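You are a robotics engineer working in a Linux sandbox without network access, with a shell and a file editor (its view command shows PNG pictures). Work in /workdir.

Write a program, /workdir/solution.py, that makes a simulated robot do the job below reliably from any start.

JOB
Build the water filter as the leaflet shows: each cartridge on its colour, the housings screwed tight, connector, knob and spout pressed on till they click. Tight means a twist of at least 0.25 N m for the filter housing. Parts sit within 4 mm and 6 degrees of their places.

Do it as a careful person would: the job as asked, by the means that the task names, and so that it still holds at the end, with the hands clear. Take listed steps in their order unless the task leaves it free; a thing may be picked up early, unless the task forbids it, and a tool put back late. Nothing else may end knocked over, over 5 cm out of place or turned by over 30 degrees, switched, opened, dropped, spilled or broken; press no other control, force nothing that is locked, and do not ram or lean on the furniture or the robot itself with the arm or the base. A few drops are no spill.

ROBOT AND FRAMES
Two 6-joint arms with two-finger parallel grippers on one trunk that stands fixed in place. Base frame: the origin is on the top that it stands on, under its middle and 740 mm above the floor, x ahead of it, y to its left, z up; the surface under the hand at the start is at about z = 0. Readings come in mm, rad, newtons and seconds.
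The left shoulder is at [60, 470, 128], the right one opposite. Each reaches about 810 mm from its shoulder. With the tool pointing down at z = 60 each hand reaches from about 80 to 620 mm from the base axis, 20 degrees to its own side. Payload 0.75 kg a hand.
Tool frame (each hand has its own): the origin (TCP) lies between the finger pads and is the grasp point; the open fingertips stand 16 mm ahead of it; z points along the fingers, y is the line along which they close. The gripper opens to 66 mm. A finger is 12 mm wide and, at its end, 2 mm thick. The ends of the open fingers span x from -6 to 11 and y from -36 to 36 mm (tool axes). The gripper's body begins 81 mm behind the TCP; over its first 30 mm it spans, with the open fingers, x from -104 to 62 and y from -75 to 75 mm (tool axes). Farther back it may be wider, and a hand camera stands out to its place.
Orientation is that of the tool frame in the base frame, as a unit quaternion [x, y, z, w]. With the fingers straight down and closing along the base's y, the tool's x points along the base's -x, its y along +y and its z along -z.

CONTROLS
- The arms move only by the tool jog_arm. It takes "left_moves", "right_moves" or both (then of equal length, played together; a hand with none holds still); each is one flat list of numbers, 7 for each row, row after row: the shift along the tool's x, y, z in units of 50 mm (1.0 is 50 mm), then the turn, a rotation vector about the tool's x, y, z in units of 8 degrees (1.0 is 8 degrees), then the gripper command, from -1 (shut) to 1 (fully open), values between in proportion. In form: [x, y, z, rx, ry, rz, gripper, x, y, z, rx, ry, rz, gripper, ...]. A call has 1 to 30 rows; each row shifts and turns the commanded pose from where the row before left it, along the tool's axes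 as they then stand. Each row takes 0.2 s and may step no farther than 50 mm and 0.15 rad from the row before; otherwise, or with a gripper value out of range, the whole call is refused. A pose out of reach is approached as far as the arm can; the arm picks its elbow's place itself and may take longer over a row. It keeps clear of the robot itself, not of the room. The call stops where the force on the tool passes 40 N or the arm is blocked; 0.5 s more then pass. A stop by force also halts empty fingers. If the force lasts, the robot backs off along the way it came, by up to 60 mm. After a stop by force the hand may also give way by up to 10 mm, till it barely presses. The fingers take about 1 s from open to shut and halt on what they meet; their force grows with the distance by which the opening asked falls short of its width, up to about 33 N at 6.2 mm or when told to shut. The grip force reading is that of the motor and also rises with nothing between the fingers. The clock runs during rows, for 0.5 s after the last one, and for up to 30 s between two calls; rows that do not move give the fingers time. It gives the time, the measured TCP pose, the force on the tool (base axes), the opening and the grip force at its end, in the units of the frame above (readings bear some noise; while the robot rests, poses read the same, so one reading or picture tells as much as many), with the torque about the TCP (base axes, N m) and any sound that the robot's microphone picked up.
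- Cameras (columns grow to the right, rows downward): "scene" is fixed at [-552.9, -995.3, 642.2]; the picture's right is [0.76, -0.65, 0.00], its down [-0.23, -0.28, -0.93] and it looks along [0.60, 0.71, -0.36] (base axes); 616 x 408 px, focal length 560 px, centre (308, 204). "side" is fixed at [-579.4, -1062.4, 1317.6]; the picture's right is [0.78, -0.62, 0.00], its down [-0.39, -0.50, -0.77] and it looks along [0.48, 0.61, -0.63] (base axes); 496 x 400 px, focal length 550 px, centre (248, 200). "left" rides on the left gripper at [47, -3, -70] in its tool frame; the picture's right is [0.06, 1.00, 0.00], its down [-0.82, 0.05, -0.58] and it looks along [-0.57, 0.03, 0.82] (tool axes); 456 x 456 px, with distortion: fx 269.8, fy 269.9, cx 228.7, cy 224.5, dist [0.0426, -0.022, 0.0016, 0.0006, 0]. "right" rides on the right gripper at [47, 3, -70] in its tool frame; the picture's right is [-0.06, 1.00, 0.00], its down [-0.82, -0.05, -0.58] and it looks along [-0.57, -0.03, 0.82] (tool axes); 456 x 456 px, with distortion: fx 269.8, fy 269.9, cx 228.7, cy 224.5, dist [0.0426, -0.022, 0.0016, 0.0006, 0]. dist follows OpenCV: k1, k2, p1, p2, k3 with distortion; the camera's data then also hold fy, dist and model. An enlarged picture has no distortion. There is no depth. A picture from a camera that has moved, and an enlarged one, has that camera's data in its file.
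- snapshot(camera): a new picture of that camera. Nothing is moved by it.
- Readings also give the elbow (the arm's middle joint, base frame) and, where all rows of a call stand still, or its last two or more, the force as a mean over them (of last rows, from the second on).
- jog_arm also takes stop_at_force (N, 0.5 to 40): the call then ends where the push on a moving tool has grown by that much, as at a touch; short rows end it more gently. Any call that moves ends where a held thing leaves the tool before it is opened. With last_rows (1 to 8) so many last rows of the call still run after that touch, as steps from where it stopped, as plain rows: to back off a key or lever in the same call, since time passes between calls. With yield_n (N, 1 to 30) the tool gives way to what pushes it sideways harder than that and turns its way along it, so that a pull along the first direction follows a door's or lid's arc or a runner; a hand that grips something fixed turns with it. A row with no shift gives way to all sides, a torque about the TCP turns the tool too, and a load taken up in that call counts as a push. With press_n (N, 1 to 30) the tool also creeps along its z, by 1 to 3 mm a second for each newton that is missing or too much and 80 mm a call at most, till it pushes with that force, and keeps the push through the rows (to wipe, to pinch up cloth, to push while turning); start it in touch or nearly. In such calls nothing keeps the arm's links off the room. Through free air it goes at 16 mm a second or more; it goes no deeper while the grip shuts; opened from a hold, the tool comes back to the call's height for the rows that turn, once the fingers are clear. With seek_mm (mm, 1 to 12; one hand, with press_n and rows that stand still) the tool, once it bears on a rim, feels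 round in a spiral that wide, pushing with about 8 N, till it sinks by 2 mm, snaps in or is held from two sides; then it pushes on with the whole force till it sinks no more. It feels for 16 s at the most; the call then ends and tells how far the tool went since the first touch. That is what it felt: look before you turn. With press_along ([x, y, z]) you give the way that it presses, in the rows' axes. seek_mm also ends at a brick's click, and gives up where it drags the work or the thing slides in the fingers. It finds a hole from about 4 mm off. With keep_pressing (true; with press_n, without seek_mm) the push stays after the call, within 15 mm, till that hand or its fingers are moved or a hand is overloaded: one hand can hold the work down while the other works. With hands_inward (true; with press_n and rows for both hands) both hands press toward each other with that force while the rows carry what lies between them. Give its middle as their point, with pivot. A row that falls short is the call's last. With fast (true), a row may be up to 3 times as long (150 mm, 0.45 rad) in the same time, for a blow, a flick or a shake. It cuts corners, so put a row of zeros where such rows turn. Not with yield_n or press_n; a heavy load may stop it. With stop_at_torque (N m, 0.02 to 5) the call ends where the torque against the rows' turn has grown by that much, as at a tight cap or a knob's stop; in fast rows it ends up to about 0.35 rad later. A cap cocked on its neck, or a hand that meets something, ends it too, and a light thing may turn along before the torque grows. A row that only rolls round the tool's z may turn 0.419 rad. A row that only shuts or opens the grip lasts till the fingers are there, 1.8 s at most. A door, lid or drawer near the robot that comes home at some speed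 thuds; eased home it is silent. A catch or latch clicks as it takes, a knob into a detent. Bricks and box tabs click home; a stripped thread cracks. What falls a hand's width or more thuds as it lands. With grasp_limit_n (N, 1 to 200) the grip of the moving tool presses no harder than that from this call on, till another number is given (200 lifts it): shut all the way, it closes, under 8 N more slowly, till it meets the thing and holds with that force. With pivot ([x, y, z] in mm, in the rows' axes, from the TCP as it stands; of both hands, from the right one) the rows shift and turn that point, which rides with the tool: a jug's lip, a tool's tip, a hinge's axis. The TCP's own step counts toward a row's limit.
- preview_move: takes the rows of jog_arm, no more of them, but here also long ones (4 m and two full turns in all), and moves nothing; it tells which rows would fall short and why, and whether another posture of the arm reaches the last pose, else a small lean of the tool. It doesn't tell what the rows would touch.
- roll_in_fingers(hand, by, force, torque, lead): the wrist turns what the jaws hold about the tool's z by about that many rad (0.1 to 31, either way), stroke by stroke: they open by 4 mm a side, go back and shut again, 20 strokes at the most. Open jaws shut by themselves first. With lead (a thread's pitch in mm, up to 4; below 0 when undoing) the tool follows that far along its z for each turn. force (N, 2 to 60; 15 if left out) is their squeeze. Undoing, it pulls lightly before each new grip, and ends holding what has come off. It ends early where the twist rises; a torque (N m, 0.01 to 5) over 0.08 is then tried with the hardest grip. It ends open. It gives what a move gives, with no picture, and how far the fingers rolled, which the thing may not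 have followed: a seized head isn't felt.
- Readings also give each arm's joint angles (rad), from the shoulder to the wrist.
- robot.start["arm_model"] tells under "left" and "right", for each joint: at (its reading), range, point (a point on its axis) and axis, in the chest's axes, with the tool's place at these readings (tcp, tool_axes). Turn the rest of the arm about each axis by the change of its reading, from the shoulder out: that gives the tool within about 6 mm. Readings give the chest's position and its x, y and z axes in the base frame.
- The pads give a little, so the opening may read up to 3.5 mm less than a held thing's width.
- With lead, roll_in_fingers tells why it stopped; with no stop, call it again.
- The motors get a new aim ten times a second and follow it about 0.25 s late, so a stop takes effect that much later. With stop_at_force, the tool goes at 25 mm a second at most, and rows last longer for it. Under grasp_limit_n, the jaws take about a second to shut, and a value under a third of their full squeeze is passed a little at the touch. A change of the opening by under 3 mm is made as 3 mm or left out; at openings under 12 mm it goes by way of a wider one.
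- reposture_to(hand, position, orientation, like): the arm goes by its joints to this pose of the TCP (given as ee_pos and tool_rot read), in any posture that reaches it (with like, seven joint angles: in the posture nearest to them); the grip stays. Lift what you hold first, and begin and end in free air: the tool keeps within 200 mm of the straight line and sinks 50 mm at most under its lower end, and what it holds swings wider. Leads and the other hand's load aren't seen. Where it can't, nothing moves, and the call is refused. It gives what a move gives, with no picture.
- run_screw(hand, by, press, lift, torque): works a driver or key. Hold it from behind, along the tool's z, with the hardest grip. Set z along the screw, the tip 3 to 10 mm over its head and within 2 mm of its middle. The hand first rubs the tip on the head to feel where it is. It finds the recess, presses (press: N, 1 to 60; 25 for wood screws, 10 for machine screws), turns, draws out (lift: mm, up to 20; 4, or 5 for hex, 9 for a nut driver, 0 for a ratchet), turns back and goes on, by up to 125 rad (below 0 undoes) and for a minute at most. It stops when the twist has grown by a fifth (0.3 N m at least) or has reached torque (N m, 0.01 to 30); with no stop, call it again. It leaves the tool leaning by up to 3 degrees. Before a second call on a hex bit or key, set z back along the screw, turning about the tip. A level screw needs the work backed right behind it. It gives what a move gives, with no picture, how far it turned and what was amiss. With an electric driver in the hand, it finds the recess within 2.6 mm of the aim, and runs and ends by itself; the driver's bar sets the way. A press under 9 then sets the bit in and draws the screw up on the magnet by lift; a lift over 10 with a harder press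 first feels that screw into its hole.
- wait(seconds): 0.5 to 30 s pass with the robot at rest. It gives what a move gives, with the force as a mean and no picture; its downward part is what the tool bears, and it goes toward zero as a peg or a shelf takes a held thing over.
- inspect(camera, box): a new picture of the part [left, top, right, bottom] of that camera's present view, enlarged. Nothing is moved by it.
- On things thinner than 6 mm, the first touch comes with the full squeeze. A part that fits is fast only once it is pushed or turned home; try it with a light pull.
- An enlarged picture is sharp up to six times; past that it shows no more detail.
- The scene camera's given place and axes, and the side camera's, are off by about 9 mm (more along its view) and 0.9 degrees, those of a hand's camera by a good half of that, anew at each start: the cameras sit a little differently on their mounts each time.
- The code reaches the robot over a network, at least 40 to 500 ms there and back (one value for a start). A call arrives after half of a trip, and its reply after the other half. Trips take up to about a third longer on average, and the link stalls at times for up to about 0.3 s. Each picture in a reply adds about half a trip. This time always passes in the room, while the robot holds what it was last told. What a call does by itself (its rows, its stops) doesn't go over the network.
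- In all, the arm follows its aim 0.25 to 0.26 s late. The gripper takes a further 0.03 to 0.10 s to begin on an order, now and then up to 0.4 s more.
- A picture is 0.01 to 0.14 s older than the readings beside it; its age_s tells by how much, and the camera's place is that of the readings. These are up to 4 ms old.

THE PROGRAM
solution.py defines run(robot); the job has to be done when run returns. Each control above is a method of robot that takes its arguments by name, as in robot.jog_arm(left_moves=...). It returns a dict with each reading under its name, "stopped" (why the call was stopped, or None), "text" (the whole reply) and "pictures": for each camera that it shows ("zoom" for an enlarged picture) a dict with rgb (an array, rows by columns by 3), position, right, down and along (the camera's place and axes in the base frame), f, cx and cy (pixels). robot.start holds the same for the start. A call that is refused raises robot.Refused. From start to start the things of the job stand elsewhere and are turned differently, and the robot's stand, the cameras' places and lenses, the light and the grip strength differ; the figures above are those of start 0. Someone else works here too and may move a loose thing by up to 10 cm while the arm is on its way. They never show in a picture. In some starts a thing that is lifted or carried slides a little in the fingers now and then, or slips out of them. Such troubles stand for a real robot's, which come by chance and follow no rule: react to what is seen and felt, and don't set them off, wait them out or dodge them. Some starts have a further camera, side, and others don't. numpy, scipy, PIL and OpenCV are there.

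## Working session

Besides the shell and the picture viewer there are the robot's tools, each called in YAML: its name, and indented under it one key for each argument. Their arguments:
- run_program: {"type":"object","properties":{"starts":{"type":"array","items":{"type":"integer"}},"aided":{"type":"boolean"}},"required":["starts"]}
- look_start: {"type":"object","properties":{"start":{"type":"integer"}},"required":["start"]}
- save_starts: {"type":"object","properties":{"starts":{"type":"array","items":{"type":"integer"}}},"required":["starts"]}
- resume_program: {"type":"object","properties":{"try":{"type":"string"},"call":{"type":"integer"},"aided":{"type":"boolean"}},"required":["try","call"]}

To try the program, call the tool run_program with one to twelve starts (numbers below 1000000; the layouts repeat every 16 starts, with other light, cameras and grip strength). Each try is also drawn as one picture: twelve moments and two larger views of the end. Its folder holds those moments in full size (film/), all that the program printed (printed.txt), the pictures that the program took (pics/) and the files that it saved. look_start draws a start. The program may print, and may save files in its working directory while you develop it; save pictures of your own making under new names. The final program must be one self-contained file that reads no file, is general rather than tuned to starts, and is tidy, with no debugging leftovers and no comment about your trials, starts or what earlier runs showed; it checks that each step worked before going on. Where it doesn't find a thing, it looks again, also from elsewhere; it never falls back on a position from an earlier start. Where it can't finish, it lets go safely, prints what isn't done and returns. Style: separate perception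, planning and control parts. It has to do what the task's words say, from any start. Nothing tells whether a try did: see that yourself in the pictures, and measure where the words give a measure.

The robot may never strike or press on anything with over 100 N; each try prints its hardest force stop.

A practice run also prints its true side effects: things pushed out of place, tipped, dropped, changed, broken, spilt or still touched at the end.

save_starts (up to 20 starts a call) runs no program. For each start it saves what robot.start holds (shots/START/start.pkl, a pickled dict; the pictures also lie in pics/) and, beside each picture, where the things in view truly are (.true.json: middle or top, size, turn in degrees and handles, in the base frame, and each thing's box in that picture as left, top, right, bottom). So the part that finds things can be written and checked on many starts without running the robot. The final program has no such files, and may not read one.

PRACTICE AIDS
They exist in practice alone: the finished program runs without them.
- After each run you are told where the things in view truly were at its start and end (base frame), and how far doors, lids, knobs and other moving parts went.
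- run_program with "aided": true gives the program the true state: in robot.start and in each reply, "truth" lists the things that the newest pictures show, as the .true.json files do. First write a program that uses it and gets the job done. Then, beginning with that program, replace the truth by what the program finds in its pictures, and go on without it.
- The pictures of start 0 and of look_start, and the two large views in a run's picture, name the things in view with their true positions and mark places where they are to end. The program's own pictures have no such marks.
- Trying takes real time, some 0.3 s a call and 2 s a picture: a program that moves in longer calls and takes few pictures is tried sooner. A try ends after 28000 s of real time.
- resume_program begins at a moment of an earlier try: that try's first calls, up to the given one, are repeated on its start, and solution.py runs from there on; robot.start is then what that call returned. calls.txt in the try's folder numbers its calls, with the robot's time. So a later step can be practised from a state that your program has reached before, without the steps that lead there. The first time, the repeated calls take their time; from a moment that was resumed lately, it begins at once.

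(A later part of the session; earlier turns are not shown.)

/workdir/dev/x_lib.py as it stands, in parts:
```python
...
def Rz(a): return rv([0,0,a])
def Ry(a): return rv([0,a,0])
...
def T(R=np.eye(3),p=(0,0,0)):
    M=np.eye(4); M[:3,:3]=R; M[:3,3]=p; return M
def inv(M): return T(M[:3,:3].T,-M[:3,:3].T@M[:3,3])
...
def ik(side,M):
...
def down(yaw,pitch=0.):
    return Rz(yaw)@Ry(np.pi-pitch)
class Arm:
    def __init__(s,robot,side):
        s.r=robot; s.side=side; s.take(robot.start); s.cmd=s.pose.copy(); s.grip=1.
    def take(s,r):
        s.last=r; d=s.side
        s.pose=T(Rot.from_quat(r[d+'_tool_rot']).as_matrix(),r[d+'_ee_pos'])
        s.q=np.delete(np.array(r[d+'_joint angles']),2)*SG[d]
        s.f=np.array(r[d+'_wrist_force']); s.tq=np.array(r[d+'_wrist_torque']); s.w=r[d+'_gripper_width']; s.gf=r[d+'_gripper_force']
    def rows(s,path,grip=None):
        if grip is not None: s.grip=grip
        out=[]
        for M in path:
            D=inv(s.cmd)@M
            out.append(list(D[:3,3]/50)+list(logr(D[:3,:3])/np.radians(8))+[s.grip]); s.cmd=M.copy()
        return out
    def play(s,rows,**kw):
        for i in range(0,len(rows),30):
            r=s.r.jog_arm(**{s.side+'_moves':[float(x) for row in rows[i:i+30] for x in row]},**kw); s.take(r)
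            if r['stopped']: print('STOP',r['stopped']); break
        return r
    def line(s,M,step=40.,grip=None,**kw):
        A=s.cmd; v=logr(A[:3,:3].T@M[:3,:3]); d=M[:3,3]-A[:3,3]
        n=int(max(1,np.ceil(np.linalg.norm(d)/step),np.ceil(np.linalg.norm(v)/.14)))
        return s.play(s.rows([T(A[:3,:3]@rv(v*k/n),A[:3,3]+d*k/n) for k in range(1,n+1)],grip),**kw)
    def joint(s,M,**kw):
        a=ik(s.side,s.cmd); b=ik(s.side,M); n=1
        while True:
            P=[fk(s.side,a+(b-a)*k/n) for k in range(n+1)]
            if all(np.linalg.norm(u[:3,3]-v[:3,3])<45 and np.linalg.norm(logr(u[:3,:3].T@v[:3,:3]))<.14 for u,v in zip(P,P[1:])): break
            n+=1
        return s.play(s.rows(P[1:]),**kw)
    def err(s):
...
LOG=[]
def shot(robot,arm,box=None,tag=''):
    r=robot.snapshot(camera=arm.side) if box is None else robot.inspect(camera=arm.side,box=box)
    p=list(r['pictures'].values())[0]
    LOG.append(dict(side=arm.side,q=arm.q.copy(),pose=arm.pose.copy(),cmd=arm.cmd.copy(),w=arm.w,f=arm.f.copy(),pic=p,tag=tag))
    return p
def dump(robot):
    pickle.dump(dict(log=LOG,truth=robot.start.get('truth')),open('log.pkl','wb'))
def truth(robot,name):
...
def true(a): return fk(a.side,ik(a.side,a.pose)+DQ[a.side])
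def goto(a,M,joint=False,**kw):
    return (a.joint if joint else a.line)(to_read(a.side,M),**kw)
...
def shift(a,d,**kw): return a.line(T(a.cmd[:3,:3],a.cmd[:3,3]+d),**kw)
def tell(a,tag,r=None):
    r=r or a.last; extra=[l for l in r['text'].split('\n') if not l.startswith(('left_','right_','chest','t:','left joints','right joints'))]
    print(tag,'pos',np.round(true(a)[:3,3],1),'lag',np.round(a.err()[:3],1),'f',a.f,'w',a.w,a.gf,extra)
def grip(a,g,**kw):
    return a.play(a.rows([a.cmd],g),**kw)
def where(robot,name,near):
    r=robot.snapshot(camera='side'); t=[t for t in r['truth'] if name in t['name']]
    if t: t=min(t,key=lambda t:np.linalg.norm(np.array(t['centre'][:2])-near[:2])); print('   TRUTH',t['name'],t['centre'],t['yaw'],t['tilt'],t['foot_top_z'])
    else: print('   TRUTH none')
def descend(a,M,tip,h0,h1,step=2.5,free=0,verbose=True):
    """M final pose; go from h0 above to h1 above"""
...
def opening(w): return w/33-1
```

run_program:
  starts: [3]
  aided: true

```text
start 3: the program ran to its end; ended at 43 s after 36 calls; force stops 0; side effects: filter housing is still touched; picture: runs/014_start3/film.png
truly, at the start (base frame, mm): filter base middle [295.0, 50.0, 29.0], turned -90.0 degrees; sealing ring middle [184.0, 354.0, 17.0], turned -93.0 degrees; sediment cartridge middle [458.0, 473.0, 48.0], turned 139.0 degrees; sealing ring middle [274.0, 350.0, 17.0], turned -93.0 degrees; carbon cartridge middle [131.0, 250.0, 48.0], turned 101.0 degrees; sealing ring middle [364.0, 345.0, 17.0], turned -93.0 degrees; mineral cartridge middle [446.0, 275.0, 48.0], turned 49.0 degrees; filter housing middle [233.0, -371.0, 28.0], turned -117.0 degrees; filter housing middle [446.0, -166.0, 28.0], turned 78.0 degrees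; filter housing middle [430.0, 106.0, 28.0], turned 121.0 degrees; hose connector middle [209.0, -84.0, 10.0], turned 137.0 degrees; flow knob middle [457.0, -64.0, 11.0], turned -126.0 degrees; filter spout middle [504.0, -369.0, 85.0], turned -41.0 degrees; ribbed board middle [274.0, 350.0, 7.0], turned -93.0 degrees; filter leaflet middle [609.0, 50.0, 133.0], turned -90.0 degrees; spout holder middle [483.0, -333.0, 13.0], turned -101.0 degrees
truly, at the end (base frame, mm): filter base middle [295.0, 50.0, 29.0], turned -90.0 degrees; sealing ring middle [184.0, 354.0, 17.0], turned -93.0 degrees; sediment cartridge middle [458.0, 473.0, 48.0], turned 139.0 degrees; sealing ring middle [274.0, 350.0, 17.0], turned -93.0 degrees; carbon cartridge middle [131.0, 250.0, 48.0], turned 101.0 degrees; sealing ring middle [364.0, 345.0, 17.0], turned -93.0 degrees; mineral cartridge middle [446.0, 275.0, 48.0], turned 49.0 degrees; filter housing middle [233.0, -371.0, 28.0], turned -117.0 degrees; filter housing middle [446.0, -166.0, 28.0], turned 78.0 degrees; filter housing middle [296.0, 156.0, 103.0], turned 109.0 degrees; hose connector middle [209.0, -84.0, 10.0], turned 137.0 degrees; flow knob middle [457.0, -64.0, 11.0], turned -126.0 degrees; filter spout middle [504.0, -369.0, 85.0], turned -41.0 degrees; ribbed board middle [274.0, 350.0, 7.0], turned -93.0 degrees; red cross handle middle [265.0, -505.0, 14.0], turned -70.0 degrees; valve shroud middle [370.0, -500.0, 14.0], turned -90.0 degrees
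settle 2 [[-1.0, 4.9, -5.8, np.float64(0.8)], [0.5, -0.7, 1.1, np.float64(0.4)]]
settle 2 [[2.1, -2.0, -0.4, np.float64(0.2)], [-0.2, -0.2, -0.3, np.float64(0.2)]]
shut pos [416.  130.6  28.4] lag [-1.   1.9  0.8] f [-3.9  3.5  1.4] w 54.9 33.2 []
descend (-2.0 -0.4 h29.2 fz2 fxy2)
   TRUTH filter housing [298.0, 158.0, 117.0] 110.0 0 [66.0, 168.0]
descend (3.6 -2.2 h27.6 fz-5 fxy1) (-2.2 1.8 h32.2 fz1 fxy1) (-2.5 0.8 h28.8 fz1 fxy1) (-1.9 1.5 h25.6 fz2 fxy1) (-0.4 0.5 h22.8 fz3 fxy1) (-0.0 -0.4 h20.0 fz3 fxy1) (-1.2 -0.4 h17.5 fz2 fxy1) (0.4 -0.8 h14.6 fz2 fxy1) (0.0 1.3 h13.9 fz1 fxy2)
   TRUTH filter housing [296.0, 156.0, 103.0] 109.0 0 [52.0, 154.0]
```

```bash
cd $(/tmp/lastrun); ls pics; tail -3 calls.txt; /tmp/show 4
```

```text
000_left.json
000_left.png
000_right.json
000_right.png
000_scene.json
000_scene.png
000_side.json
000_side.png
011_left.json
011_left.png
028_left.json
028_left.png
029_side.json
029_side.png
040_left.json
040_left.png
041_side.json
041_side.png
042_zoom.json
042_zoom.png
34 41.8 s snapshot
35 42.2 s snapshot
36 42.5 s inspect
```

View /tmp/m.png

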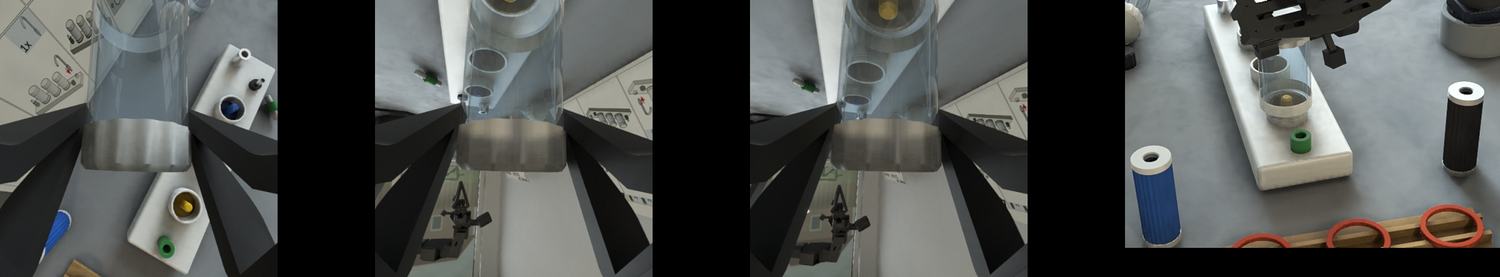

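```bash
cd /workdir; cat > dev/e8.py <<'E'
def run(robot):
    L=Arm(robot,'left') if 'left_ee_pos' in robot.start else None
    if L is None:
        robot.start=robot.wait(seconds=.5); L=Arm(robot,'left')
    L.grip=-1
    G=T(down(0,np.pi/4),[0,0,80]); tip=np.r_[inv(G)[:3,3],1]
    for k in range(8):
        shift(L,[0,0,-1.5]); print(k,np.round(true(L)@tip,1)[:3],L.f, L.last['stopped'])
        if L.f[2]>6: break
    where(robot,'housing',[295,155]); robot.inspect(camera='scene',box=[240,200,340,275])
    grip(L,1); tell(L,'open'); L.line(L.cmd@T(p=[0,0,-60])); where(robot,'housing',[295,155]); robot.inspect(camera='scene',box=[240,200,340,275])
    shift(L,[0,0,40])
    M=T(down(-1.),[295,155,140]); goto(L,T(p=[0,0,70])@M,True); shot(robot,L)
    descend(L,M,(0,0,0),30,1,5,18,False); shot(robot,L)
    for k in range(3):
        r=robot.roll_in_fingers(hand='left',by=6.3,force=20,torque=.4,lead=3); L.take(r); tell(L,'roll'); where(robot,'housing',[295,155]); where(robot,'base',[295,55]); robot.inspect(camera='scene',box=[240,200,340,275])
    dump(robot)
E
cat dev/x_lib.py dev/e8.py > solution.py
```

```text
(no output)
```

resume_program:
  try: "014_start3"
  call: 33
  aided: true

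```text
start 3: the program ran to its end; ended at 220 s after 36 calls; force stops 0; side effects: none; picture: runs/015_start3/film.png
truly, at the start (base frame, mm): filter base middle [295.0, 50.0, 29.0], turned -90.0 degrees; sealing ring middle [184.0, 354.0, 17.0], turned -93.0 degrees; sediment cartridge middle [458.0, 473.0, 48.0], turned 139.0 degrees; sealing ring middle [274.0, 350.0, 17.0], turned -93.0 degrees; carbon cartridge middle [131.0, 250.0, 48.0], turned 101.0 degrees; sealing ring middle [364.0, 345.0, 17.0], turned -93.0 degrees; mineral cartridge middle [446.0, 275.0, 48.0], turned 49.0 degrees; filter housing middle [233.0, -371.0, 28.0], turned -117.0 degrees; filter housing middle [446.0, -166.0, 28.0], turned 78.0 degrees; filter housing middle [430.0, 106.0, 28.0], turned 121.0 degrees; hose connector middle [209.0, -84.0, 10.0], turned 137.0 degrees; flow knob middle [457.0, -64.0, 11.0], turned -126.0 degrees; filter spout middle [504.0, -369.0, 85.0], turned -41.0 degrees; ribbed board middle [274.0, 350.0, 7.0], turned -93.0 degrees; filter leaflet middle [609.0, 50.0, 133.0], turned -90.0 degrees; spout holder middle [483.0, -333.0, 13.0], turned -101.0 degrees
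truly, at the end (base frame, mm): filter base middle [295.0, 51.0, 29.0], turned -90.0 degrees; sealing ring middle [184.0, 354.0, 17.0], turned -93.0 degrees; sediment cartridge middle [458.0, 473.0, 48.0], turned 139.0 degrees; sealing ring middle [274.0, 350.0, 17.0], turned -93.0 degrees; carbon cartridge middle [131.0, 250.0, 48.0], turned 101.0 degrees; sealing ring middle [364.0, 345.0, 17.0], turned -93.0 degrees; mineral cartridge middle [446.0, 275.0, 48.0], turned 49.0 degrees; filter housing middle [233.0, -371.0, 28.0], turned -117.0 degrees; filter housing middle [446.0, -166.0, 28.0], turned 78.0 degrees; filter housing middle [294.0, 156.0, 90.0], turned 109.0 degrees; hose connector middle [209.0, -84.0, 10.0], turned 137.0 degrees; flow knob middle [457.0, -64.0, 11.0], turned -126.0 degrees; filter spout middle [504.0, -369.0, 85.0], turned -41.0 degrees; ribbed board middle [274.0, 350.0, 7.0], turned -93.0 degrees; red cross handle middle [265.0, -505.0, 14.0], turned -70.0 degrees; valve shroud middle [370.0, -500.0, 14.0], turned -90.0 degrees
0 [294.6 153.3  52.7] [-0.4 -1.1  2.2] None
1 [293.8 153.4  50.5] [-0.2 -1.6  2.9] None
2 [293.8 153.1  49.1] [ 1.1 -1.6  4. ] None
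3 [293.9 152.9  49.2] [-2.7  4.1  7.9] None
   TRUTH filter housing [295.0, 155.0, 99.0] 109.0 0 [48.0, 150.0]
open pos [293.8 154.3 126.5] lag [-1.1  0.3 -0.5] f [-1.6  0.3  0.1] w 66.0 0.1 []
   TRUTH filter housing [295.0, 156.0, 99.0] 109.0 0 [48.0, 150.0]
descend (0.6 0.2 h-0.9 fz3 fxy3)
roll pos [297.7 154.1 137.1] lag [ 4.  -1.4  0.4] f [ 0.4 -1.1  2. ] w 66.0 0.0 ['fingers rolled: 6.301', 'strokes: 4']
   TRUTH filter housing [295.0, 156.0, 96.0] 109.0 0 [45.0, 147.0]
   TRUTH filter base [295.0, 51.0, 29.0] -90.0 0 [0.0, 58.0]
roll pos [297.4 153.6 138.2] lag [ 3.6 -1.8  1.4] f [ 1.4 -1.5  0.7] w 66.0 0.0 ['fingers rolled: 6.301', 'strokes: 4']
   TRUTH filter housing [294.0, 156.0, 93.0] 110.0 0 [42.0, 144.0]
   TRUTH filter base [295.0, 51.0, 29.0] -90.0 0 [0.0, 58.0]
roll pos [294.1 152.3 137.2] lag [ 0.2 -3.   0.2] f [-2.6  4.9 -2.1] w 66.0 0.2 ['fingers rolled: 6.301', 'strokes: 4']
   TRUTH filter housing [294.0, 156.0, 90.0] 109.0 0 [39.0, 141.0]
   TRUTH filter base [295.0, 51.0, 29.0] -90.0 0 [0.0, 58.0]
```

```bash
cd $(/tmp/lastrun); cat printed.txt; tail -3 calls.txt; /tmp/show 4
```

```text
0 [294.6 153.3  52.7] [-0.4 -1.1  2.2] None
1 [293.8 153.4  50.5] [-0.2 -1.6  2.9] None
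2 [293.8 153.1  49.1] [ 1.1 -1.6  4. ] None
3 [293.9 152.9  49.2] [-2.7  4.1  7.9] None
   TRUTH filter housing [295.0, 155.0, 99.0] 109.0 0 [48.0, 150.0]
open pos [293.8 154.3 126.5] lag [-1.1  0.3 -0.5] f [-1.6  0.3  0.1] w 66.0 0.1 []
   TRUTH filter housing [295.0, 156.0, 99.0] 109.0 0 [48.0, 150.0]
descend (0.6 0.2 h-0.9 fz3 fxy3)
roll pos [297.7 154.1 137.1] lag [ 4.  -1.4  0.4] f [ 0.4 -1.1  2. ] w 66.0 0.0 ['fingers rolled: 6.301', 'strokes: 4']
   TRUTH filter housing [295.0, 156.0, 96.0] 109.0 0 [45.0, 147.0]
   TRUTH filter base [295.0, 51.0, 29.0] -90.0 0 [0.0, 58.0]
roll pos [297.4 153.6 138.2] lag [ 3.6 -1.8  1.4] f [ 1.4 -1.5  0.7] w 66.0 0.0 ['fingers rolled: 6.301', 'strokes: 4']
   TRUTH filter housing [294.0, 156.0, 93.0] 110.0 0 [42.0, 144.0]
   TRUTH filter base [295.0, 51.0, 29.0] -90.0 0 [0.0, 58.0]
roll pos [294.1 152.3 137.2] lag [ 0.2 -3.   0.2] f [-2.6  4.9 -2.1] w 66.0 0.2 ['fingers rolled: 6.301', 'strokes: 4']
   TRUTH filter housing [294.0, 156.0, 90.0] 109.0 0 [39.0, 141.0]
   TRUTH filter base [295.0, 51.0, 29.0] -90.0 0 [0.0, 58.0]
67 219.0 s snapshot
68 219.3 s snapshot
69 219.6 s inspect
```

View /tmp/m.png

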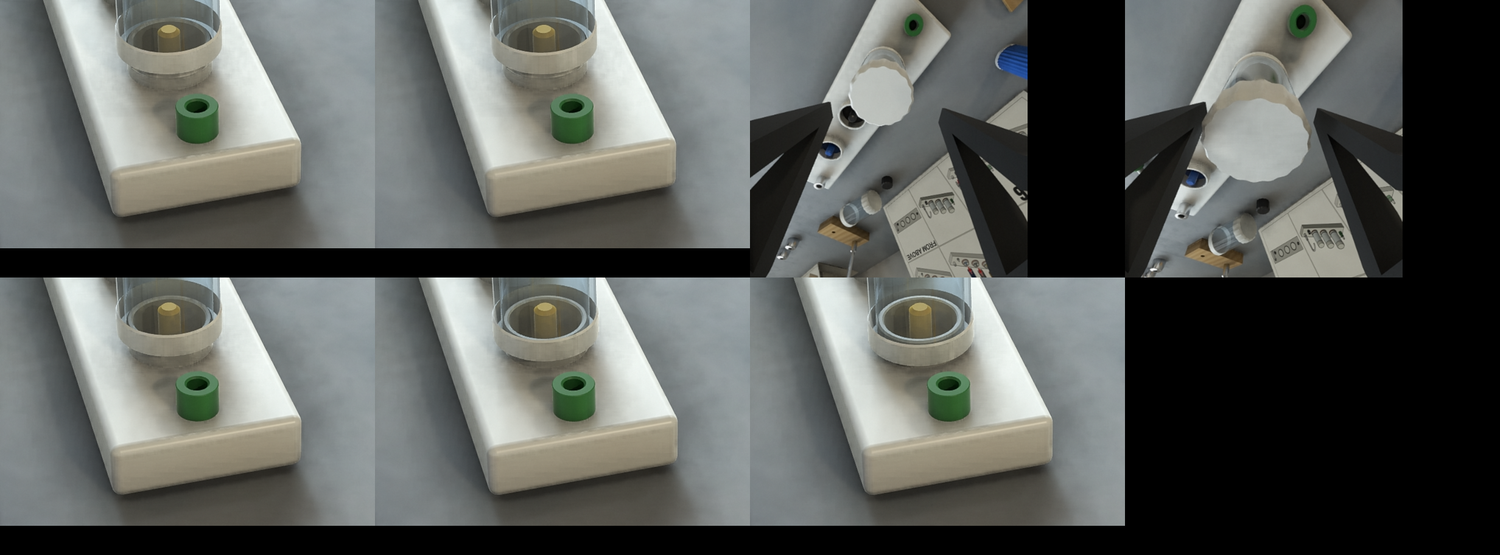

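```bash
cd /workdir; cat > dev/e9.py <<'E'
def run(robot):
    robot.start=robot.wait(seconds=.5); L=Arm(robot,'left')
    for k in range(3):
        r=robot.roll_in_fingers(hand='left',by=6.3,force=20,torque=.4,lead=3); L.take(r); tell(L,'roll'); print(r['stopped'], r['t'], L.tq); where(robot,'housing',[295,155]); where(robot,'base',[295,55]); robot.inspect(camera='scene',box=[240,200,340,275])
    print({k:v for k,v in r.items() if k not in('pictures','truth')})
    dump(robot)
E
cat dev/x_lib.py dev/e9.py > solution.py
```

```text
(no output)
```

resume_program:
  try: "015_start3"
  call: 66
  aided: true

```text
start 3: the program ran to its end; ended at 262 s after 13 calls; force stops 0; side effects: none; picture: runs/016_start3/film.png
truly, at the start (base frame, mm): filter base middle [295.0, 50.0, 29.0], turned -90.0 degrees; sealing ring middle [184.0, 354.0, 17.0], turned -93.0 degrees; sediment cartridge middle [458.0, 473.0, 48.0], turned 139.0 degrees; sealing ring middle [274.0, 350.0, 17.0], turned -93.0 degrees; carbon cartridge middle [131.0, 250.0, 48.0], turned 101.0 degrees; sealing ring middle [364.0, 345.0, 17.0], turned -93.0 degrees; mineral cartridge middle [446.0, 275.0, 48.0], turned 49.0 degrees; filter housing middle [233.0, -371.0, 28.0], turned -117.0 degrees; filter housing middle [446.0, -166.0, 28.0], turned 78.0 degrees; filter housing middle [430.0, 106.0, 28.0], turned 121.0 degrees; hose connector middle [209.0, -84.0, 10.0], turned 137.0 degrees; flow knob middle [457.0, -64.0, 11.0], turned -126.0 degrees; filter spout middle [504.0, -369.0, 85.0], turned -41.0 degrees; ribbed board middle [274.0, 350.0, 7.0], turned -93.0 degrees; filter leaflet middle [609.0, 50.0, 133.0], turned -90.0 degrees; spout holder middle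 [483.0, -333.0, 13.0], turned -101.0 degrees
truly, at the end (base frame, mm): filter base middle [294.0, 52.0, 29.0], turned -90.0 degrees; sealing ring middle [184.0, 354.0, 17.0], turned -93.0 degrees; sediment cartridge middle [458.0, 473.0, 48.0], turned 139.0 degrees; sealing ring middle [274.0, 350.0, 17.0], turned -93.0 degrees; carbon cartridge middle [131.0, 250.0, 48.0], turned 101.0 degrees; sealing ring middle [364.0, 345.0, 17.0], turned -93.0 degrees; mineral cartridge middle [446.0, 275.0, 48.0], turned 49.0 degrees; filter housing middle [233.0, -371.0, 28.0], turned -117.0 degrees; filter housing middle [446.0, -166.0, 28.0], turned 78.0 degrees; filter housing middle [293.0, 157.0, 90.0], turned 110.0 degrees; hose connector middle [209.0, -84.0, 10.0], turned 137.0 degrees; flow knob middle [457.0, -64.0, 11.0], turned -126.0 degrees; filter spout middle [504.0, -369.0, 85.0], turned -41.0 degrees; ribbed board middle [274.0, 350.0, 7.0], turned -93.0 degrees; red cross handle middle [265.0, -505.0, 14.0], turned -70.0 degrees; valve shroud middle [370.0, -500.0, 14.0], turned -90.0 degrees
 torque asked for']
the twist at the wrist rose to the torque asked for 247.1 [-0.12 -0.12 -0.05]
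   TRUTH filter housing [294.0, 156.0, 90.0] 110.0 0 [39.0, 141.0]
   TRUTH filter base [294.0, 51.0, 29.0] -90.0 0 [0.0, 58.0]
roll pos [296.8 153.2 137.8] lag [2.6 0.7 1.1] f [ 0.3 -2.5  1.2] w 66.0 0.0 ['fingers rolled: 0.14', 'strokes: 2', 'stopped: the twist at the wrist rose to the torque asked for']
the twist at the wrist rose to the torque asked for 261.1 [0.13 0.07 0.03]
   TRUTH filter housing [293.0, 157.0, 90.0] 110.0 0 [39.0, 141.0]
   TRUTH filter base [294.0, 52.0, 29.0] -90.0 0 [0.0, 58.0]
{'stopped': 'the twist at the wrist rose to the torque asked for', 'text': 't: 261.1\nleft_ee_pos: [303.6, 153.3, 138.9]\nleft_tool_rot: [0.994, 0.081, 0.068, -0.021]\nleft_wrist_force: [0.3, -2.5, 1.2]\nleft_mean force: [1.22, -1.97, 1.13]\nleft_wrist_torque: [0.13, 0.07, 0.03]\nleft_gripper_width: 66.0\nleft_gripper_force: 0.0\nleft_joint angles: [0.986, 0.15, 0.0, 1.689, -0.148, 1.278, -1.951]\nleft_elbow: [116.9, 383.9, 415.9]\nright_ee_pos: [293.9, -401.9, 249.6]\nright_tool_rot: [0.03, 1.0, 0.004, -0.006]\nright_wrist_force: [-0.3, 0.7, -0.2]\nright_mean force: [-0.12, -0.07, -0.14]\nright_wrist_torque: [-0.02, 0.0, -0.01]\nright_gripper_width: 66.0\nright_gripper_force: 0.1\nright_joint angles: [0.274, -0.374, 0.0, 1.878, 0.01, 1.648, 0.333]\nright_elbow: [7.8, -485.1, 429.0]\nchest position: [0.1, 0.1, 128.1]\nchest axes: [[1.0, 0.0, 0.0], [0.0, 1.0, 0.0], [0.0, 0.0, 1.0]]\nfingers rolled: 0.14\nstrokes: 2\nstopped: the twist at the wrist rose to the torque asked for', 't': 261.1, 'left_ee_pos': [303.6, 153.3, 138.9], 'left_tool_rot': [0.994, 0.081, 0.068, -0.021], 'left_wrist_force': [0.3, -2.5, 1.2], 'left_mean force': [1.22, -1.97, 1.13], 'left_wrist_torque': [0.13, 0.07, 0.03], 'left_gripper_width': 66.0, 'left_gripper_force': 0.0, 'left_joint angles': [0.986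, 0.15, 0.0, 1.689, -0.148, 1.278, -1.951], 'left_elbow': [116.9, 383.9, 415.9], 'right_ee_pos': [293.9, -401.9, 249.6], 'right_tool_rot': [0.03, 1.0, 0.004, -0.006], 'right_wrist_force': [-0.3, 0.7, -0.2], 'right_mean force': [-0.12, -0.07, -0.14], 'right_wrist_torque': [-0.02, 0.0, -0.01], 'right_gripper_width': 66.0, 'right_gripper_force': 0.1, 'right_joint angles': [0.274, -0.374, 0.0, 1.878, 0.01, 1.648, 0.333], 'right_elbow': [7.8, -485.1, 429.0], 'chest position': [0.1, 0.1, 128.1], 'chest axes': [[1.0, 0.0, 0.0], [0.0, 1.0, 0.0], [0.0, 0.0, 1.0]], 'fingers rolled': 0.14, 'strokes': 2}
```

```bash
cd /workdir; cat > dev/e10.py <<'E'
def run(robot):
    L=Arm(robot,'left'); R=Arm(robot,'right')
    goto(L,T(down(0),[300,450,250]),True)
    M=T(down(.8),[457,-64,20]); goto(R,T(p=[0,0,100])@M,True,grip=opening(50)); descend(R,M,(0,0,0),25,1,4,15,False); shot(robot,R)
    grip(R,-1); tell(R,'shut'); shift(R,[0,0,110]); shot(robot,R); where(robot,'knob',[457,-64])
    P=T(down(1.),[271,-85,20+39]); goto(R,T(p=[0,0,60])@P,True); shot(robot,R)
    descend(R,P,(0,0,20),24,4,2,free=16); shot(robot,R); where(robot,'knob',[271,-85])
    r=R.play(R.rows([R.cmd]*8),press_n=12); tell(R,'press12'); where(robot,'knob',[271,-85])
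    r=R.play(R.rows([R.cmd]*8),press_n=20); tell(R,'press20'); where(robot,'knob',[271,-85])
    r=R.play(R.rows([R.cmd]*8),press_n=28); tell(R,'press28'); where(robot,'knob',[271,-85]); shot(robot,R)
    r=R.play(R.rows([R.cmd]*2)); tell(R,'rest')
    grip(R,opening(50)); tell(R,'open'); shift(R,[0,0,60]); tell(R,'up'); shot(robot,R); where(robot,'knob',[271,-85])
    dump(robot)
E
cat dev/x_lib.py dev/e10.py > solution.py
```

```text
(no output)
```

run_program:
  starts: [3]
  aided: true

```text
start 3: the program ran to its end; ended at 49 s after 49 calls; force stops 0; side effects: none; picture: runs/017_start3/film.png
truly, at the start (base frame, mm): filter base middle [295.0, 50.0, 29.0], turned -90.0 degrees; sealing ring middle [184.0, 354.0, 17.0], turned -93.0 degrees; sediment cartridge middle [458.0, 473.0, 48.0], turned 139.0 degrees; sealing ring middle [274.0, 350.0, 17.0], turned -93.0 degrees; carbon cartridge middle [131.0, 250.0, 48.0], turned 101.0 degrees; sealing ring middle [364.0, 345.0, 17.0], turned -93.0 degrees; mineral cartridge middle [446.0, 275.0, 48.0], turned 49.0 degrees; filter housing middle [233.0, -371.0, 28.0], turned -117.0 degrees; filter housing middle [446.0, -166.0, 28.0], turned 78.0 degrees; filter housing middle [430.0, 106.0, 28.0], turned 121.0 degrees; hose connector middle [209.0, -84.0, 10.0], turned 137.0 degrees; flow knob middle [457.0, -64.0, 11.0], turned -126.0 degrees; filter spout middle [504.0, -369.0, 85.0], turned -41.0 degrees; ribbed board middle [274.0, 350.0, 7.0], turned -93.0 degrees; filter leaflet middle [609.0, 50.0, 133.0], turned -90.0 degrees; spout holder middle [483.0, -333.0, 13.0], turned -101.0 degrees
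truly, at the end (base frame, mm): filter base middle [295.0, 50.0, 29.0], turned -90.0 degrees; sealing ring middle [184.0, 354.0, 17.0], turned -93.0 degrees; sediment cartridge middle [458.0, 473.0, 48.0], turned 139.0 degrees; sealing ring middle [274.0, 350.0, 17.0], turned -93.0 degrees; carbon cartridge middle [131.0, 250.0, 48.0], turned 101.0 degrees; sealing ring middle [364.0, 345.0, 17.0], turned -93.0 degrees; mineral cartridge middle [446.0, 275.0, 48.0], turned 49.0 degrees; filter housing middle [233.0, -371.0, 28.0], turned -117.0 degrees; filter housing middle [446.0, -166.0, 28.0], turned 78.0 degrees; filter housing middle [430.0, 106.0, 28.0], turned 121.0 degrees; hose connector middle [209.0, -84.0, 10.0], turned 137.0 degrees; flow knob middle [271.0, -85.0, 51.0], turned -108.0 degrees; filter spout middle [504.0, -369.0, 85.0], turned -41.0 degrees; ribbed board middle [274.0, 350.0, 7.0], turned -93.0 degrees; spout holder middle [483.0, -333.0, 13.0], turned -101.0 degrees; filter leaflet middle [609.0, 50.0, 133.0], turned -90.0 degrees
descend (-0.5 -0.4 h0.6 fz2 fxy2)
shut pos [457.4 -64.1  17.1] lag [0.6 1.7 3.1] f [3.3 4.6 5.3] w 26.7 32.9 []
   TRUTH flow knob [458.0, -65.0, 120.0] -126.0 0 [109.0, 130.0]
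descend (-0.1 -0.4 h40.8 fz3 fxy1) (-0.3 -0.6 h35.9 fz1 fxy1) (-0.1 -0.5 h32.1 fz3 fxy1) (-0.6 -0.4 h26.5 fz2 fxy1) (-0.2 -0.1 h24.6 fz3 fxy2) (0.1 0.7 h22.7 fz2 fxy1) (-0.0 -0.0 h20.5 fz2 fxy1) (-0.7 -0.7 h19.2 fz2 fxy1) (-0.6 -0.5 h18.9 fz2 fxy1) (0.2 0.6 h16.1 fz2 fxy2) (-0.1 0.5 h15.5 fz2 fxy1) (0.2 0.8 h12.4 fz3 fxy1) (-0.3 0.4 h10.5 fz4 fxy1) (-0.2 0.4 h10.4 fz9 fxy1) (-0.2 0.3 h10.4 fz14 fxy1)
   TRUTH flow knob [272.0, -85.0, 63.0] -112.0 1 [52.0, 74.0]
press12 pos [270.9 -85.4  69.2] lag [1.5 0.9 9.2] f [-1.9 -2.8 10.1] w 26.4 32.7 []
   TRUTH flow knob [272.0, -85.0, 63.0] -112.0 1 [52.0, 73.0]
press20 pos [271.4 -84.3  67.3] lag [2.  2.  7.3] f [-2.6 -4.7 20.3] w 26.4 33.3 []
   TRUTH flow knob [272.0, -83.0, 62.0] -111.0 8 [49.0, 75.0]
press28 pos [271.9 -83.4  50.7] lag [ 2.5  3.  -9.4] f [-4.1 -7.8 27.1] w 26.4 32.5 ['heard: snap']
   TRUTH flow knob [271.0, -85.0, 51.0] -108.0 0 [40.0, 61.0]
rest pos [271.9 -83.4  50.5] lag [ 2.5  3.  -9.6] f [-4.  -7.7 27.8] w 26.4 33.4 []
open pos [278.5 -87.3  49.7] lag [  9.   -1.  -10.4] f [ -1.4 -10.1  27.3] w 49.5 0.1 []
up pos [268.3 -92.8  80.6] lag [ -1.1  -6.5 -39.3] f [ 0.   0.8 -4. ] w 50.4 0.0 []
   TRUTH flow knob [271.0, -85.0, 51.0] -108.0 0 [40.0, 61.0]
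```

```bash
cd $(/tmp/lastrun); cat printed.txt; tail -3 calls.txt; /tmp/show 3
```

```text
descend (-0.5 -0.4 h0.6 fz2 fxy2)
shut pos [457.4 -64.1  17.1] lag [0.6 1.7 3.1] f [3.3 4.6 5.3] w 26.7 32.9 []
   TRUTH flow knob [458.0, -65.0, 120.0] -126.0 0 [109.0, 130.0]
descend (-0.1 -0.4 h40.8 fz3 fxy1) (-0.3 -0.6 h35.9 fz1 fxy1) (-0.1 -0.5 h32.1 fz3 fxy1) (-0.6 -0.4 h26.5 fz2 fxy1) (-0.2 -0.1 h24.6 fz3 fxy2) (0.1 0.7 h22.7 fz2 fxy1) (-0.0 -0.0 h20.5 fz2 fxy1) (-0.7 -0.7 h19.2 fz2 fxy1) (-0.6 -0.5 h18.9 fz2 fxy1) (0.2 0.6 h16.1 fz2 fxy2) (-0.1 0.5 h15.5 fz2 fxy1) (0.2 0.8 h12.4 fz3 fxy1) (-0.3 0.4 h10.5 fz4 fxy1) (-0.2 0.4 h10.4 fz9 fxy1) (-0.2 0.3 h10.4 fz14 fxy1)
   TRUTH flow knob [272.0, -85.0, 63.0] -112.0 1 [52.0, 74.0]
press12 pos [270.9 -85.4  69.2] lag [1.5 0.9 9.2] f [-1.9 -2.8 10.1] w 26.4 32.7 []
   TRUTH flow knob [272.0, -85.0, 63.0] -112.0 1 [52.0, 73.0]
press20 pos [271.4 -84.3  67.3] lag [2.  2.  7.3] f [-2.6 -4.7 20.3] w 26.4 33.3 []
   TRUTH flow knob [272.0, -83.0, 62.0] -111.0 8 [49.0, 75.0]
press28 pos [271.9 -83.4  50.7] lag [ 2.5  3.  -9.4] f [-4.1 -7.8 27.1] w 26.4 32.5 ['heard: snap']
   TRUTH flow knob [271.0, -85.0, 51.0] -108.0 0 [40.0, 61.0]
rest pos [271.9 -83.4  50.5] lag [ 2.5  3.  -9.6] f [-4.  -7.7 27.8] w 26.4 33.4 []
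open pos [278.5 -87.3  49.7] lag [  9.   -1.  -10.4] f [ -1.4 -10.1  27.3] w 49.5 0.1 []
up pos [268.3 -92.8  80.6] lag [ -1.1  -6.5 -39.3] f [ 0.   0.8 -4. ] w 50.4 0.0 []
   TRUTH flow knob [271.0, -85.0, 51.0] -108.0 0 [40.0, 61.0]
47 47.9 s jog_arm
48 48.1 s snapshot
49 48.4 s snapshot
```

View /tmp/m.png

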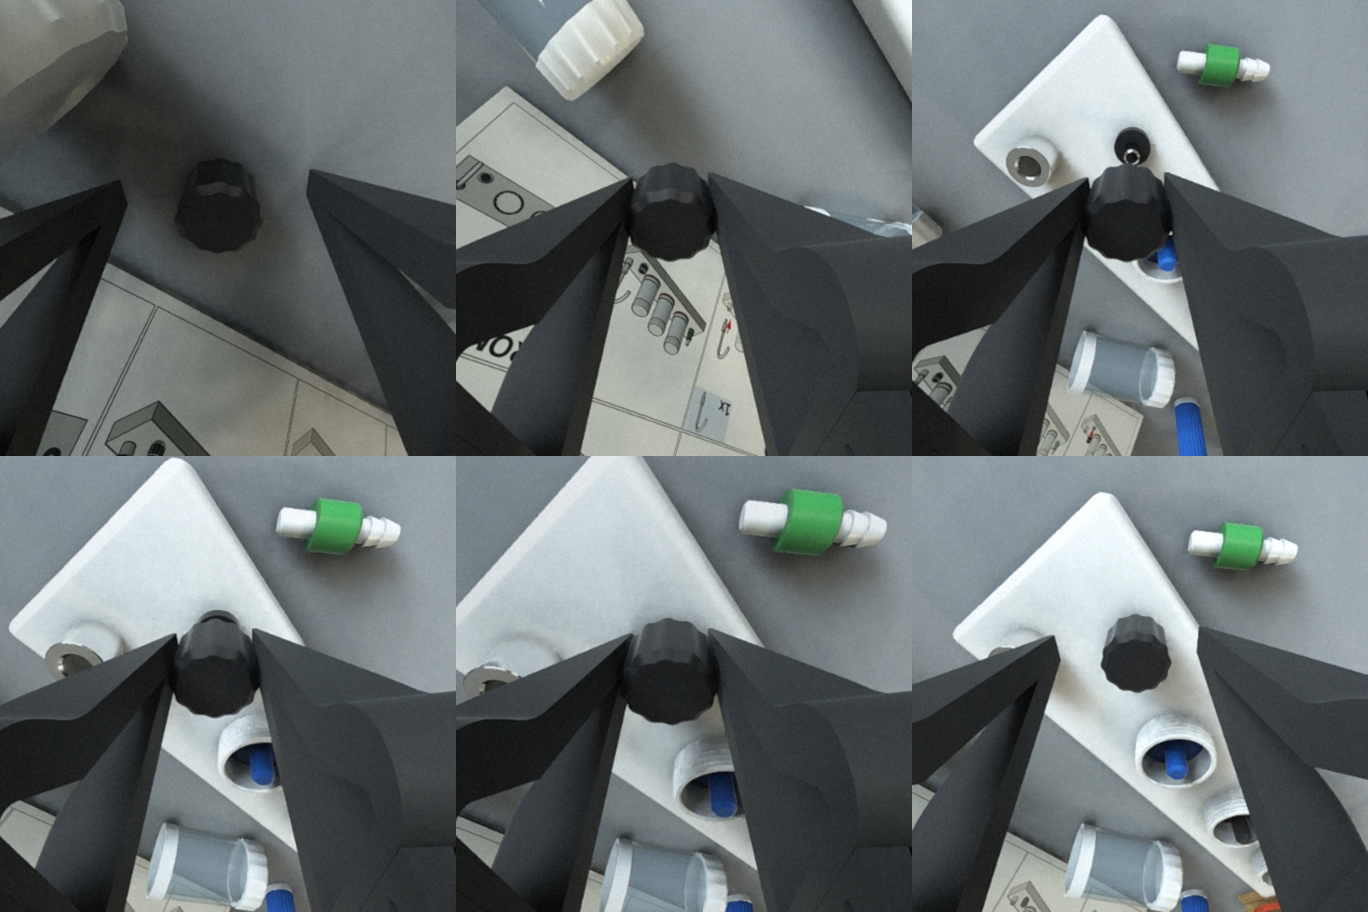

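```bash
cd /workdir; python3 - <<'E'
s=open('dev/x_lib.py').read()
s=s.replace("""s.take(r)
            if r['stopped']""","""s.take(r); RD.append(dict(side=s.side,cmd=s.cmd.copy(),q=s.q,pose=s.pose,f=s.f,tq=s.tq,kw=kw))
            if r['stopped']""").replace("class Arm:","RD=[]\nclass Arm:").replace("dict(log=LOG,","dict(rd=RD,log=LOG,")
open('dev/x_lib.py','w').write(s)
E
cat > dev/e11.py <<'E'
def run(robot):
    L=Arm(robot,'left'); R=Arm(robot,'right')
    goto(L,T(down(0),[300,450,250]),True)
    a=np.radians(137); c=np.array([209,-84,0])-2*Rz(a)[:,0]
    M=T(down(a),c+[0,0,19]); goto(R,T(p=[0,0,100])@M,True,grip=opening(40)); descend(R,M,(0,0,0),25,1,4,15,False); shot(robot,R)
    grip(R,-1); tell(R,'shut'); shift(R,[0,0,110]); shot(robot,R); where(robot,'connector',[209,-84])
    P=T(down(np.pi/2),[180,100,19]); P[:2,3]=[195,20]; goto(R,T(p=[0,0,100])@P,True); descend(R,P,(0,0,0),15,1,4,15,False)
    grip(R,opening(40)); shift(R,[0,0,110]); shot(robot,R); where(robot,'connector',[195,20])
    goto(R,T(down(0),[300,-400,250]),True)
    r=robot.snapshot(camera='side'); t=[t for t in r['truth'] if 'connector' in t['name']][0]; print(t)
    a=np.radians(t['yaw']); H=T(Rz(a)@Ry(np.pi/2),[*t['centre'][:2],9.5])@T(p=[0,0,-25]); G=T(down(0,np.pi/4),[0,0,23])@T(Rz(np.pi))@T(p=[0,0,-10]); M=H@G
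    print(ik('left',M))
    goto(L,T(p=[0,0,100])@M,True,grip=opening(40)); descend(L,M,(0,0,0),25,1,4,15,False); shot(robot,L)
    grip(L,-1); tell(L,'shut'); shift(L,[0,0,130]); shot(robot,L); where(robot,'connector',[195,20])
    dump(robot)
E
cat dev/x_lib.py dev/e11.py > solution.py
```

```text
(no output)
```

run_program:
  starts: [3]
  aided: true

```text
start 3: the program ran to its end; ended at 63 s after 56 calls; force stops 0; side effects: filter inlet is still touched; picture: runs/018_start3/film.png
truly, at the start (base frame, mm): filter base middle [295.0, 50.0, 29.0], turned -90.0 degrees; sealing ring middle [184.0, 354.0, 17.0], turned -93.0 degrees; sediment cartridge middle [458.0, 473.0, 48.0], turned 139.0 degrees; sealing ring middle [274.0, 350.0, 17.0], turned -93.0 degrees; carbon cartridge middle [131.0, 250.0, 48.0], turned 101.0 degrees; sealing ring middle [364.0, 345.0, 17.0], turned -93.0 degrees; mineral cartridge middle [446.0, 275.0, 48.0], turned 49.0 degrees; filter housing middle [233.0, -371.0, 28.0], turned -117.0 degrees; filter housing middle [446.0, -166.0, 28.0], turned 78.0 degrees; filter housing middle [430.0, 106.0, 28.0], turned 121.0 degrees; hose connector middle [209.0, -84.0, 10.0], turned 137.0 degrees; flow knob middle [457.0, -64.0, 11.0], turned -126.0 degrees; filter spout middle [504.0, -369.0, 85.0], turned -41.0 degrees; ribbed board middle [274.0, 350.0, 7.0], turned -93.0 degrees; filter leaflet middle [609.0, 50.0, 133.0], turned -90.0 degrees; spout holder middle [483.0, -333.0, 13.0], turned -101.0 degrees
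truly, at the end (base frame, mm): filter base middle [295.0, 50.0, 29.0], turned -90.0 degrees; sealing ring middle [184.0, 354.0, 17.0], turned -93.0 degrees; sediment cartridge middle [458.0, 473.0, 48.0], turned 139.0 degrees; sealing ring middle [274.0, 350.0, 17.0], turned -93.0 degrees; carbon cartridge middle [131.0, 250.0, 48.0], turned 101.0 degrees; sealing ring middle [364.0, 345.0, 17.0], turned -93.0 degrees; mineral cartridge middle [446.0, 275.0, 48.0], turned 49.0 degrees; filter housing middle [233.0, -371.0, 28.0], turned -117.0 degrees; filter housing middle [446.0, -166.0, 28.0], turned 78.0 degrees; filter housing middle [430.0, 106.0, 28.0], turned 121.0 degrees; hose connector middle [182.0, 19.0, 121.0], turned 178.0 degrees; flow knob middle [457.0, -64.0, 11.0], turned -126.0 degrees; filter spout middle [504.0, -369.0, 85.0], turned -41.0 degrees; red cross handle middle [265.0, -505.0, 14.0], turned -70.0 degrees; valve shroud middle [370.0, -500.0, 14.0], turned -90.0 degrees; spout holder middle [483.0, -333.0, 13.0], turned -101.0 degrees
descend (7.9 -5.0 h-0.5 fz8 fxy5)
shut pos [204.8 -83.4  15.5] lag [-3.   4.   6.5] f [-1.4  0.7  9.9] w 17.7 33.4 []
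   TRUTH hose connector [208.0, -94.0, 105.0] 148.0 91 [95.0, 115.0]
descend (-0.0 0.2 h-2.5 fz3 fxy0)
   TRUTH hose connector [186.0, 16.0, 9.0] 179.0 90 [-4.0, 23.0]
{'name': 'hose connector', 'centre': [186.0, 16.0, 9.0], 'size': [19.0, 19.0, 50.0], 'yaw': 179.0, 'tilt': 90, 'foot_top_z': [-4.0, 23.0]}
[-1.616  0.591  1.649  0.895  1.133 -2.096]
descend (0.6 0.5 h0.9 fz3 fxy1)
shut pos [180.6  14.6  17.6] lag [ 2.4 -2.3 10. ] f [-0.2  0.   4.4] w 48.9 32.5 []
   TRUTH hose connector [182.0, 19.0, 120.0] 178.0 88 [106.0, 135.0]
```

```bash
cd $(/tmp/lastrun); tail -3 calls.txt; /tmp/show 3
```

```text
54 62.3 s jog_arm
55 62.5 s snapshot
56 62.9 s snapshot
```

View /tmp/m.png

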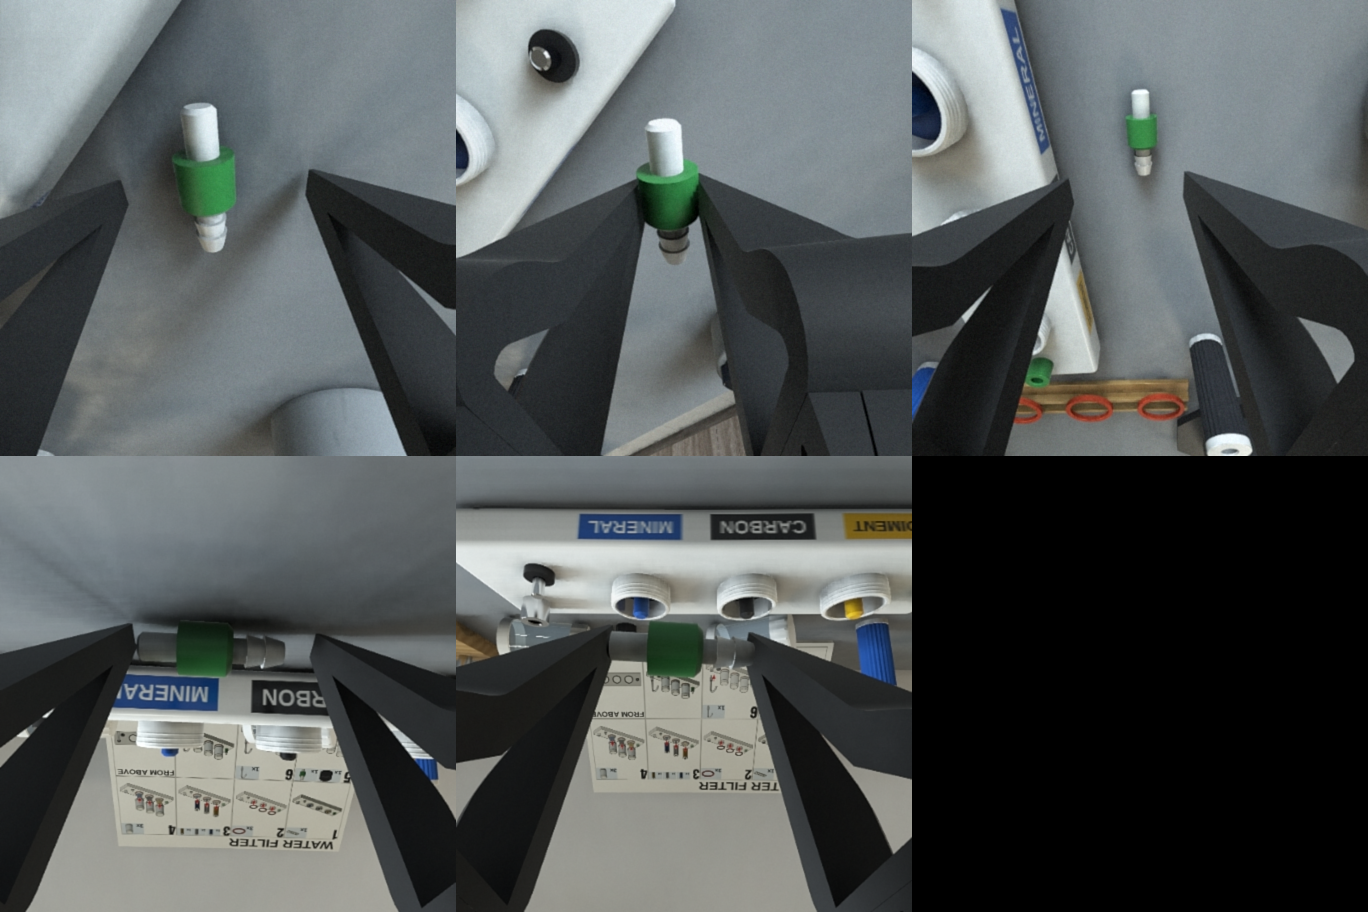

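```bash
cd /workdir; python3 - <<'E'
s=open('dev/x_lib.py').read()
s=s.replace("def joint(s,M,**kw):","def joint(s,M,grip=None,**kw):").replace("s.play(s.rows(P[1:]),**kw)","s.play(s.rows(P[1:],grip),**kw)")
open('dev/x_lib.py','w').write(s)
E
cat > dev/e11.py <<'E'
def run(robot):
    L=Arm(robot,'left'); R=Arm(robot,'right')
    goto(L,T(down(0),[300,450,250]),True)
    a=np.radians(137); c=np.array([209,-84,0])-2*Rz(a)[:,0]
    M=T(down(a),c+[0,0,20]); goto(R,T(p=[0,0,100])@M,True,grip=opening(36)); descend(R,M,(0,0,0),25,1,4,15,False); shot(robot,R)
    grip(R,-1); tell(R,'shut'); shift(R,[0,0,110]); shot(robot,R); where(robot,'connector',[209,-84])
    P=T(down(np.pi/2),[195,20,20]); goto(R,T(p=[0,0,100])@P,True); descend(R,P,(0,0,0),15,1,4,15,False)
    grip(R,opening(36)); shift(R,[0,0,110]); shot(robot,R); where(robot,'connector',[195,20])
    goto(R,T(down(0),[300,-400,250]),True)
    r=robot.snapshot(camera='side'); t=[t for t in r['truth'] if 'connector' in t['name']][0]; print(t)
    a=np.radians(90); H=T(Rz(a)@Ry(np.pi/2),[*t['centre'][:2],9.5])@T(p=[0,0,-25]); G=T(down(0,np.pi/4),[0,0,23])@T(Rz(np.pi))@T(p=[0,0,-10]); M=H@G
    goto(L,T(p=[0,0,100])@M,True,grip=opening(36)); descend(L,M,(0,0,0),25,1,4,15,False); shot(robot,L)
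    grip(L,-1); tell(L,'shut'); shift(L,[0,0,130]); shot(robot,L); where(robot,'connector',[195,20])
    P=T(Rz(-np.pi/2),[295,217,33])@G; tip=inv(G)[:3,3]
    print(ik('left',P))
    goto(L,T(p=[0,0,70])@P,True); shot(robot,L); descend(L,P,tip,30,18,2,free=10); shot(robot,L); where(robot,'connector',[295,217])
    dump(robot)
E
cat dev/x_lib.py dev/e11.py > solution.py
```

```text
(no output)
```

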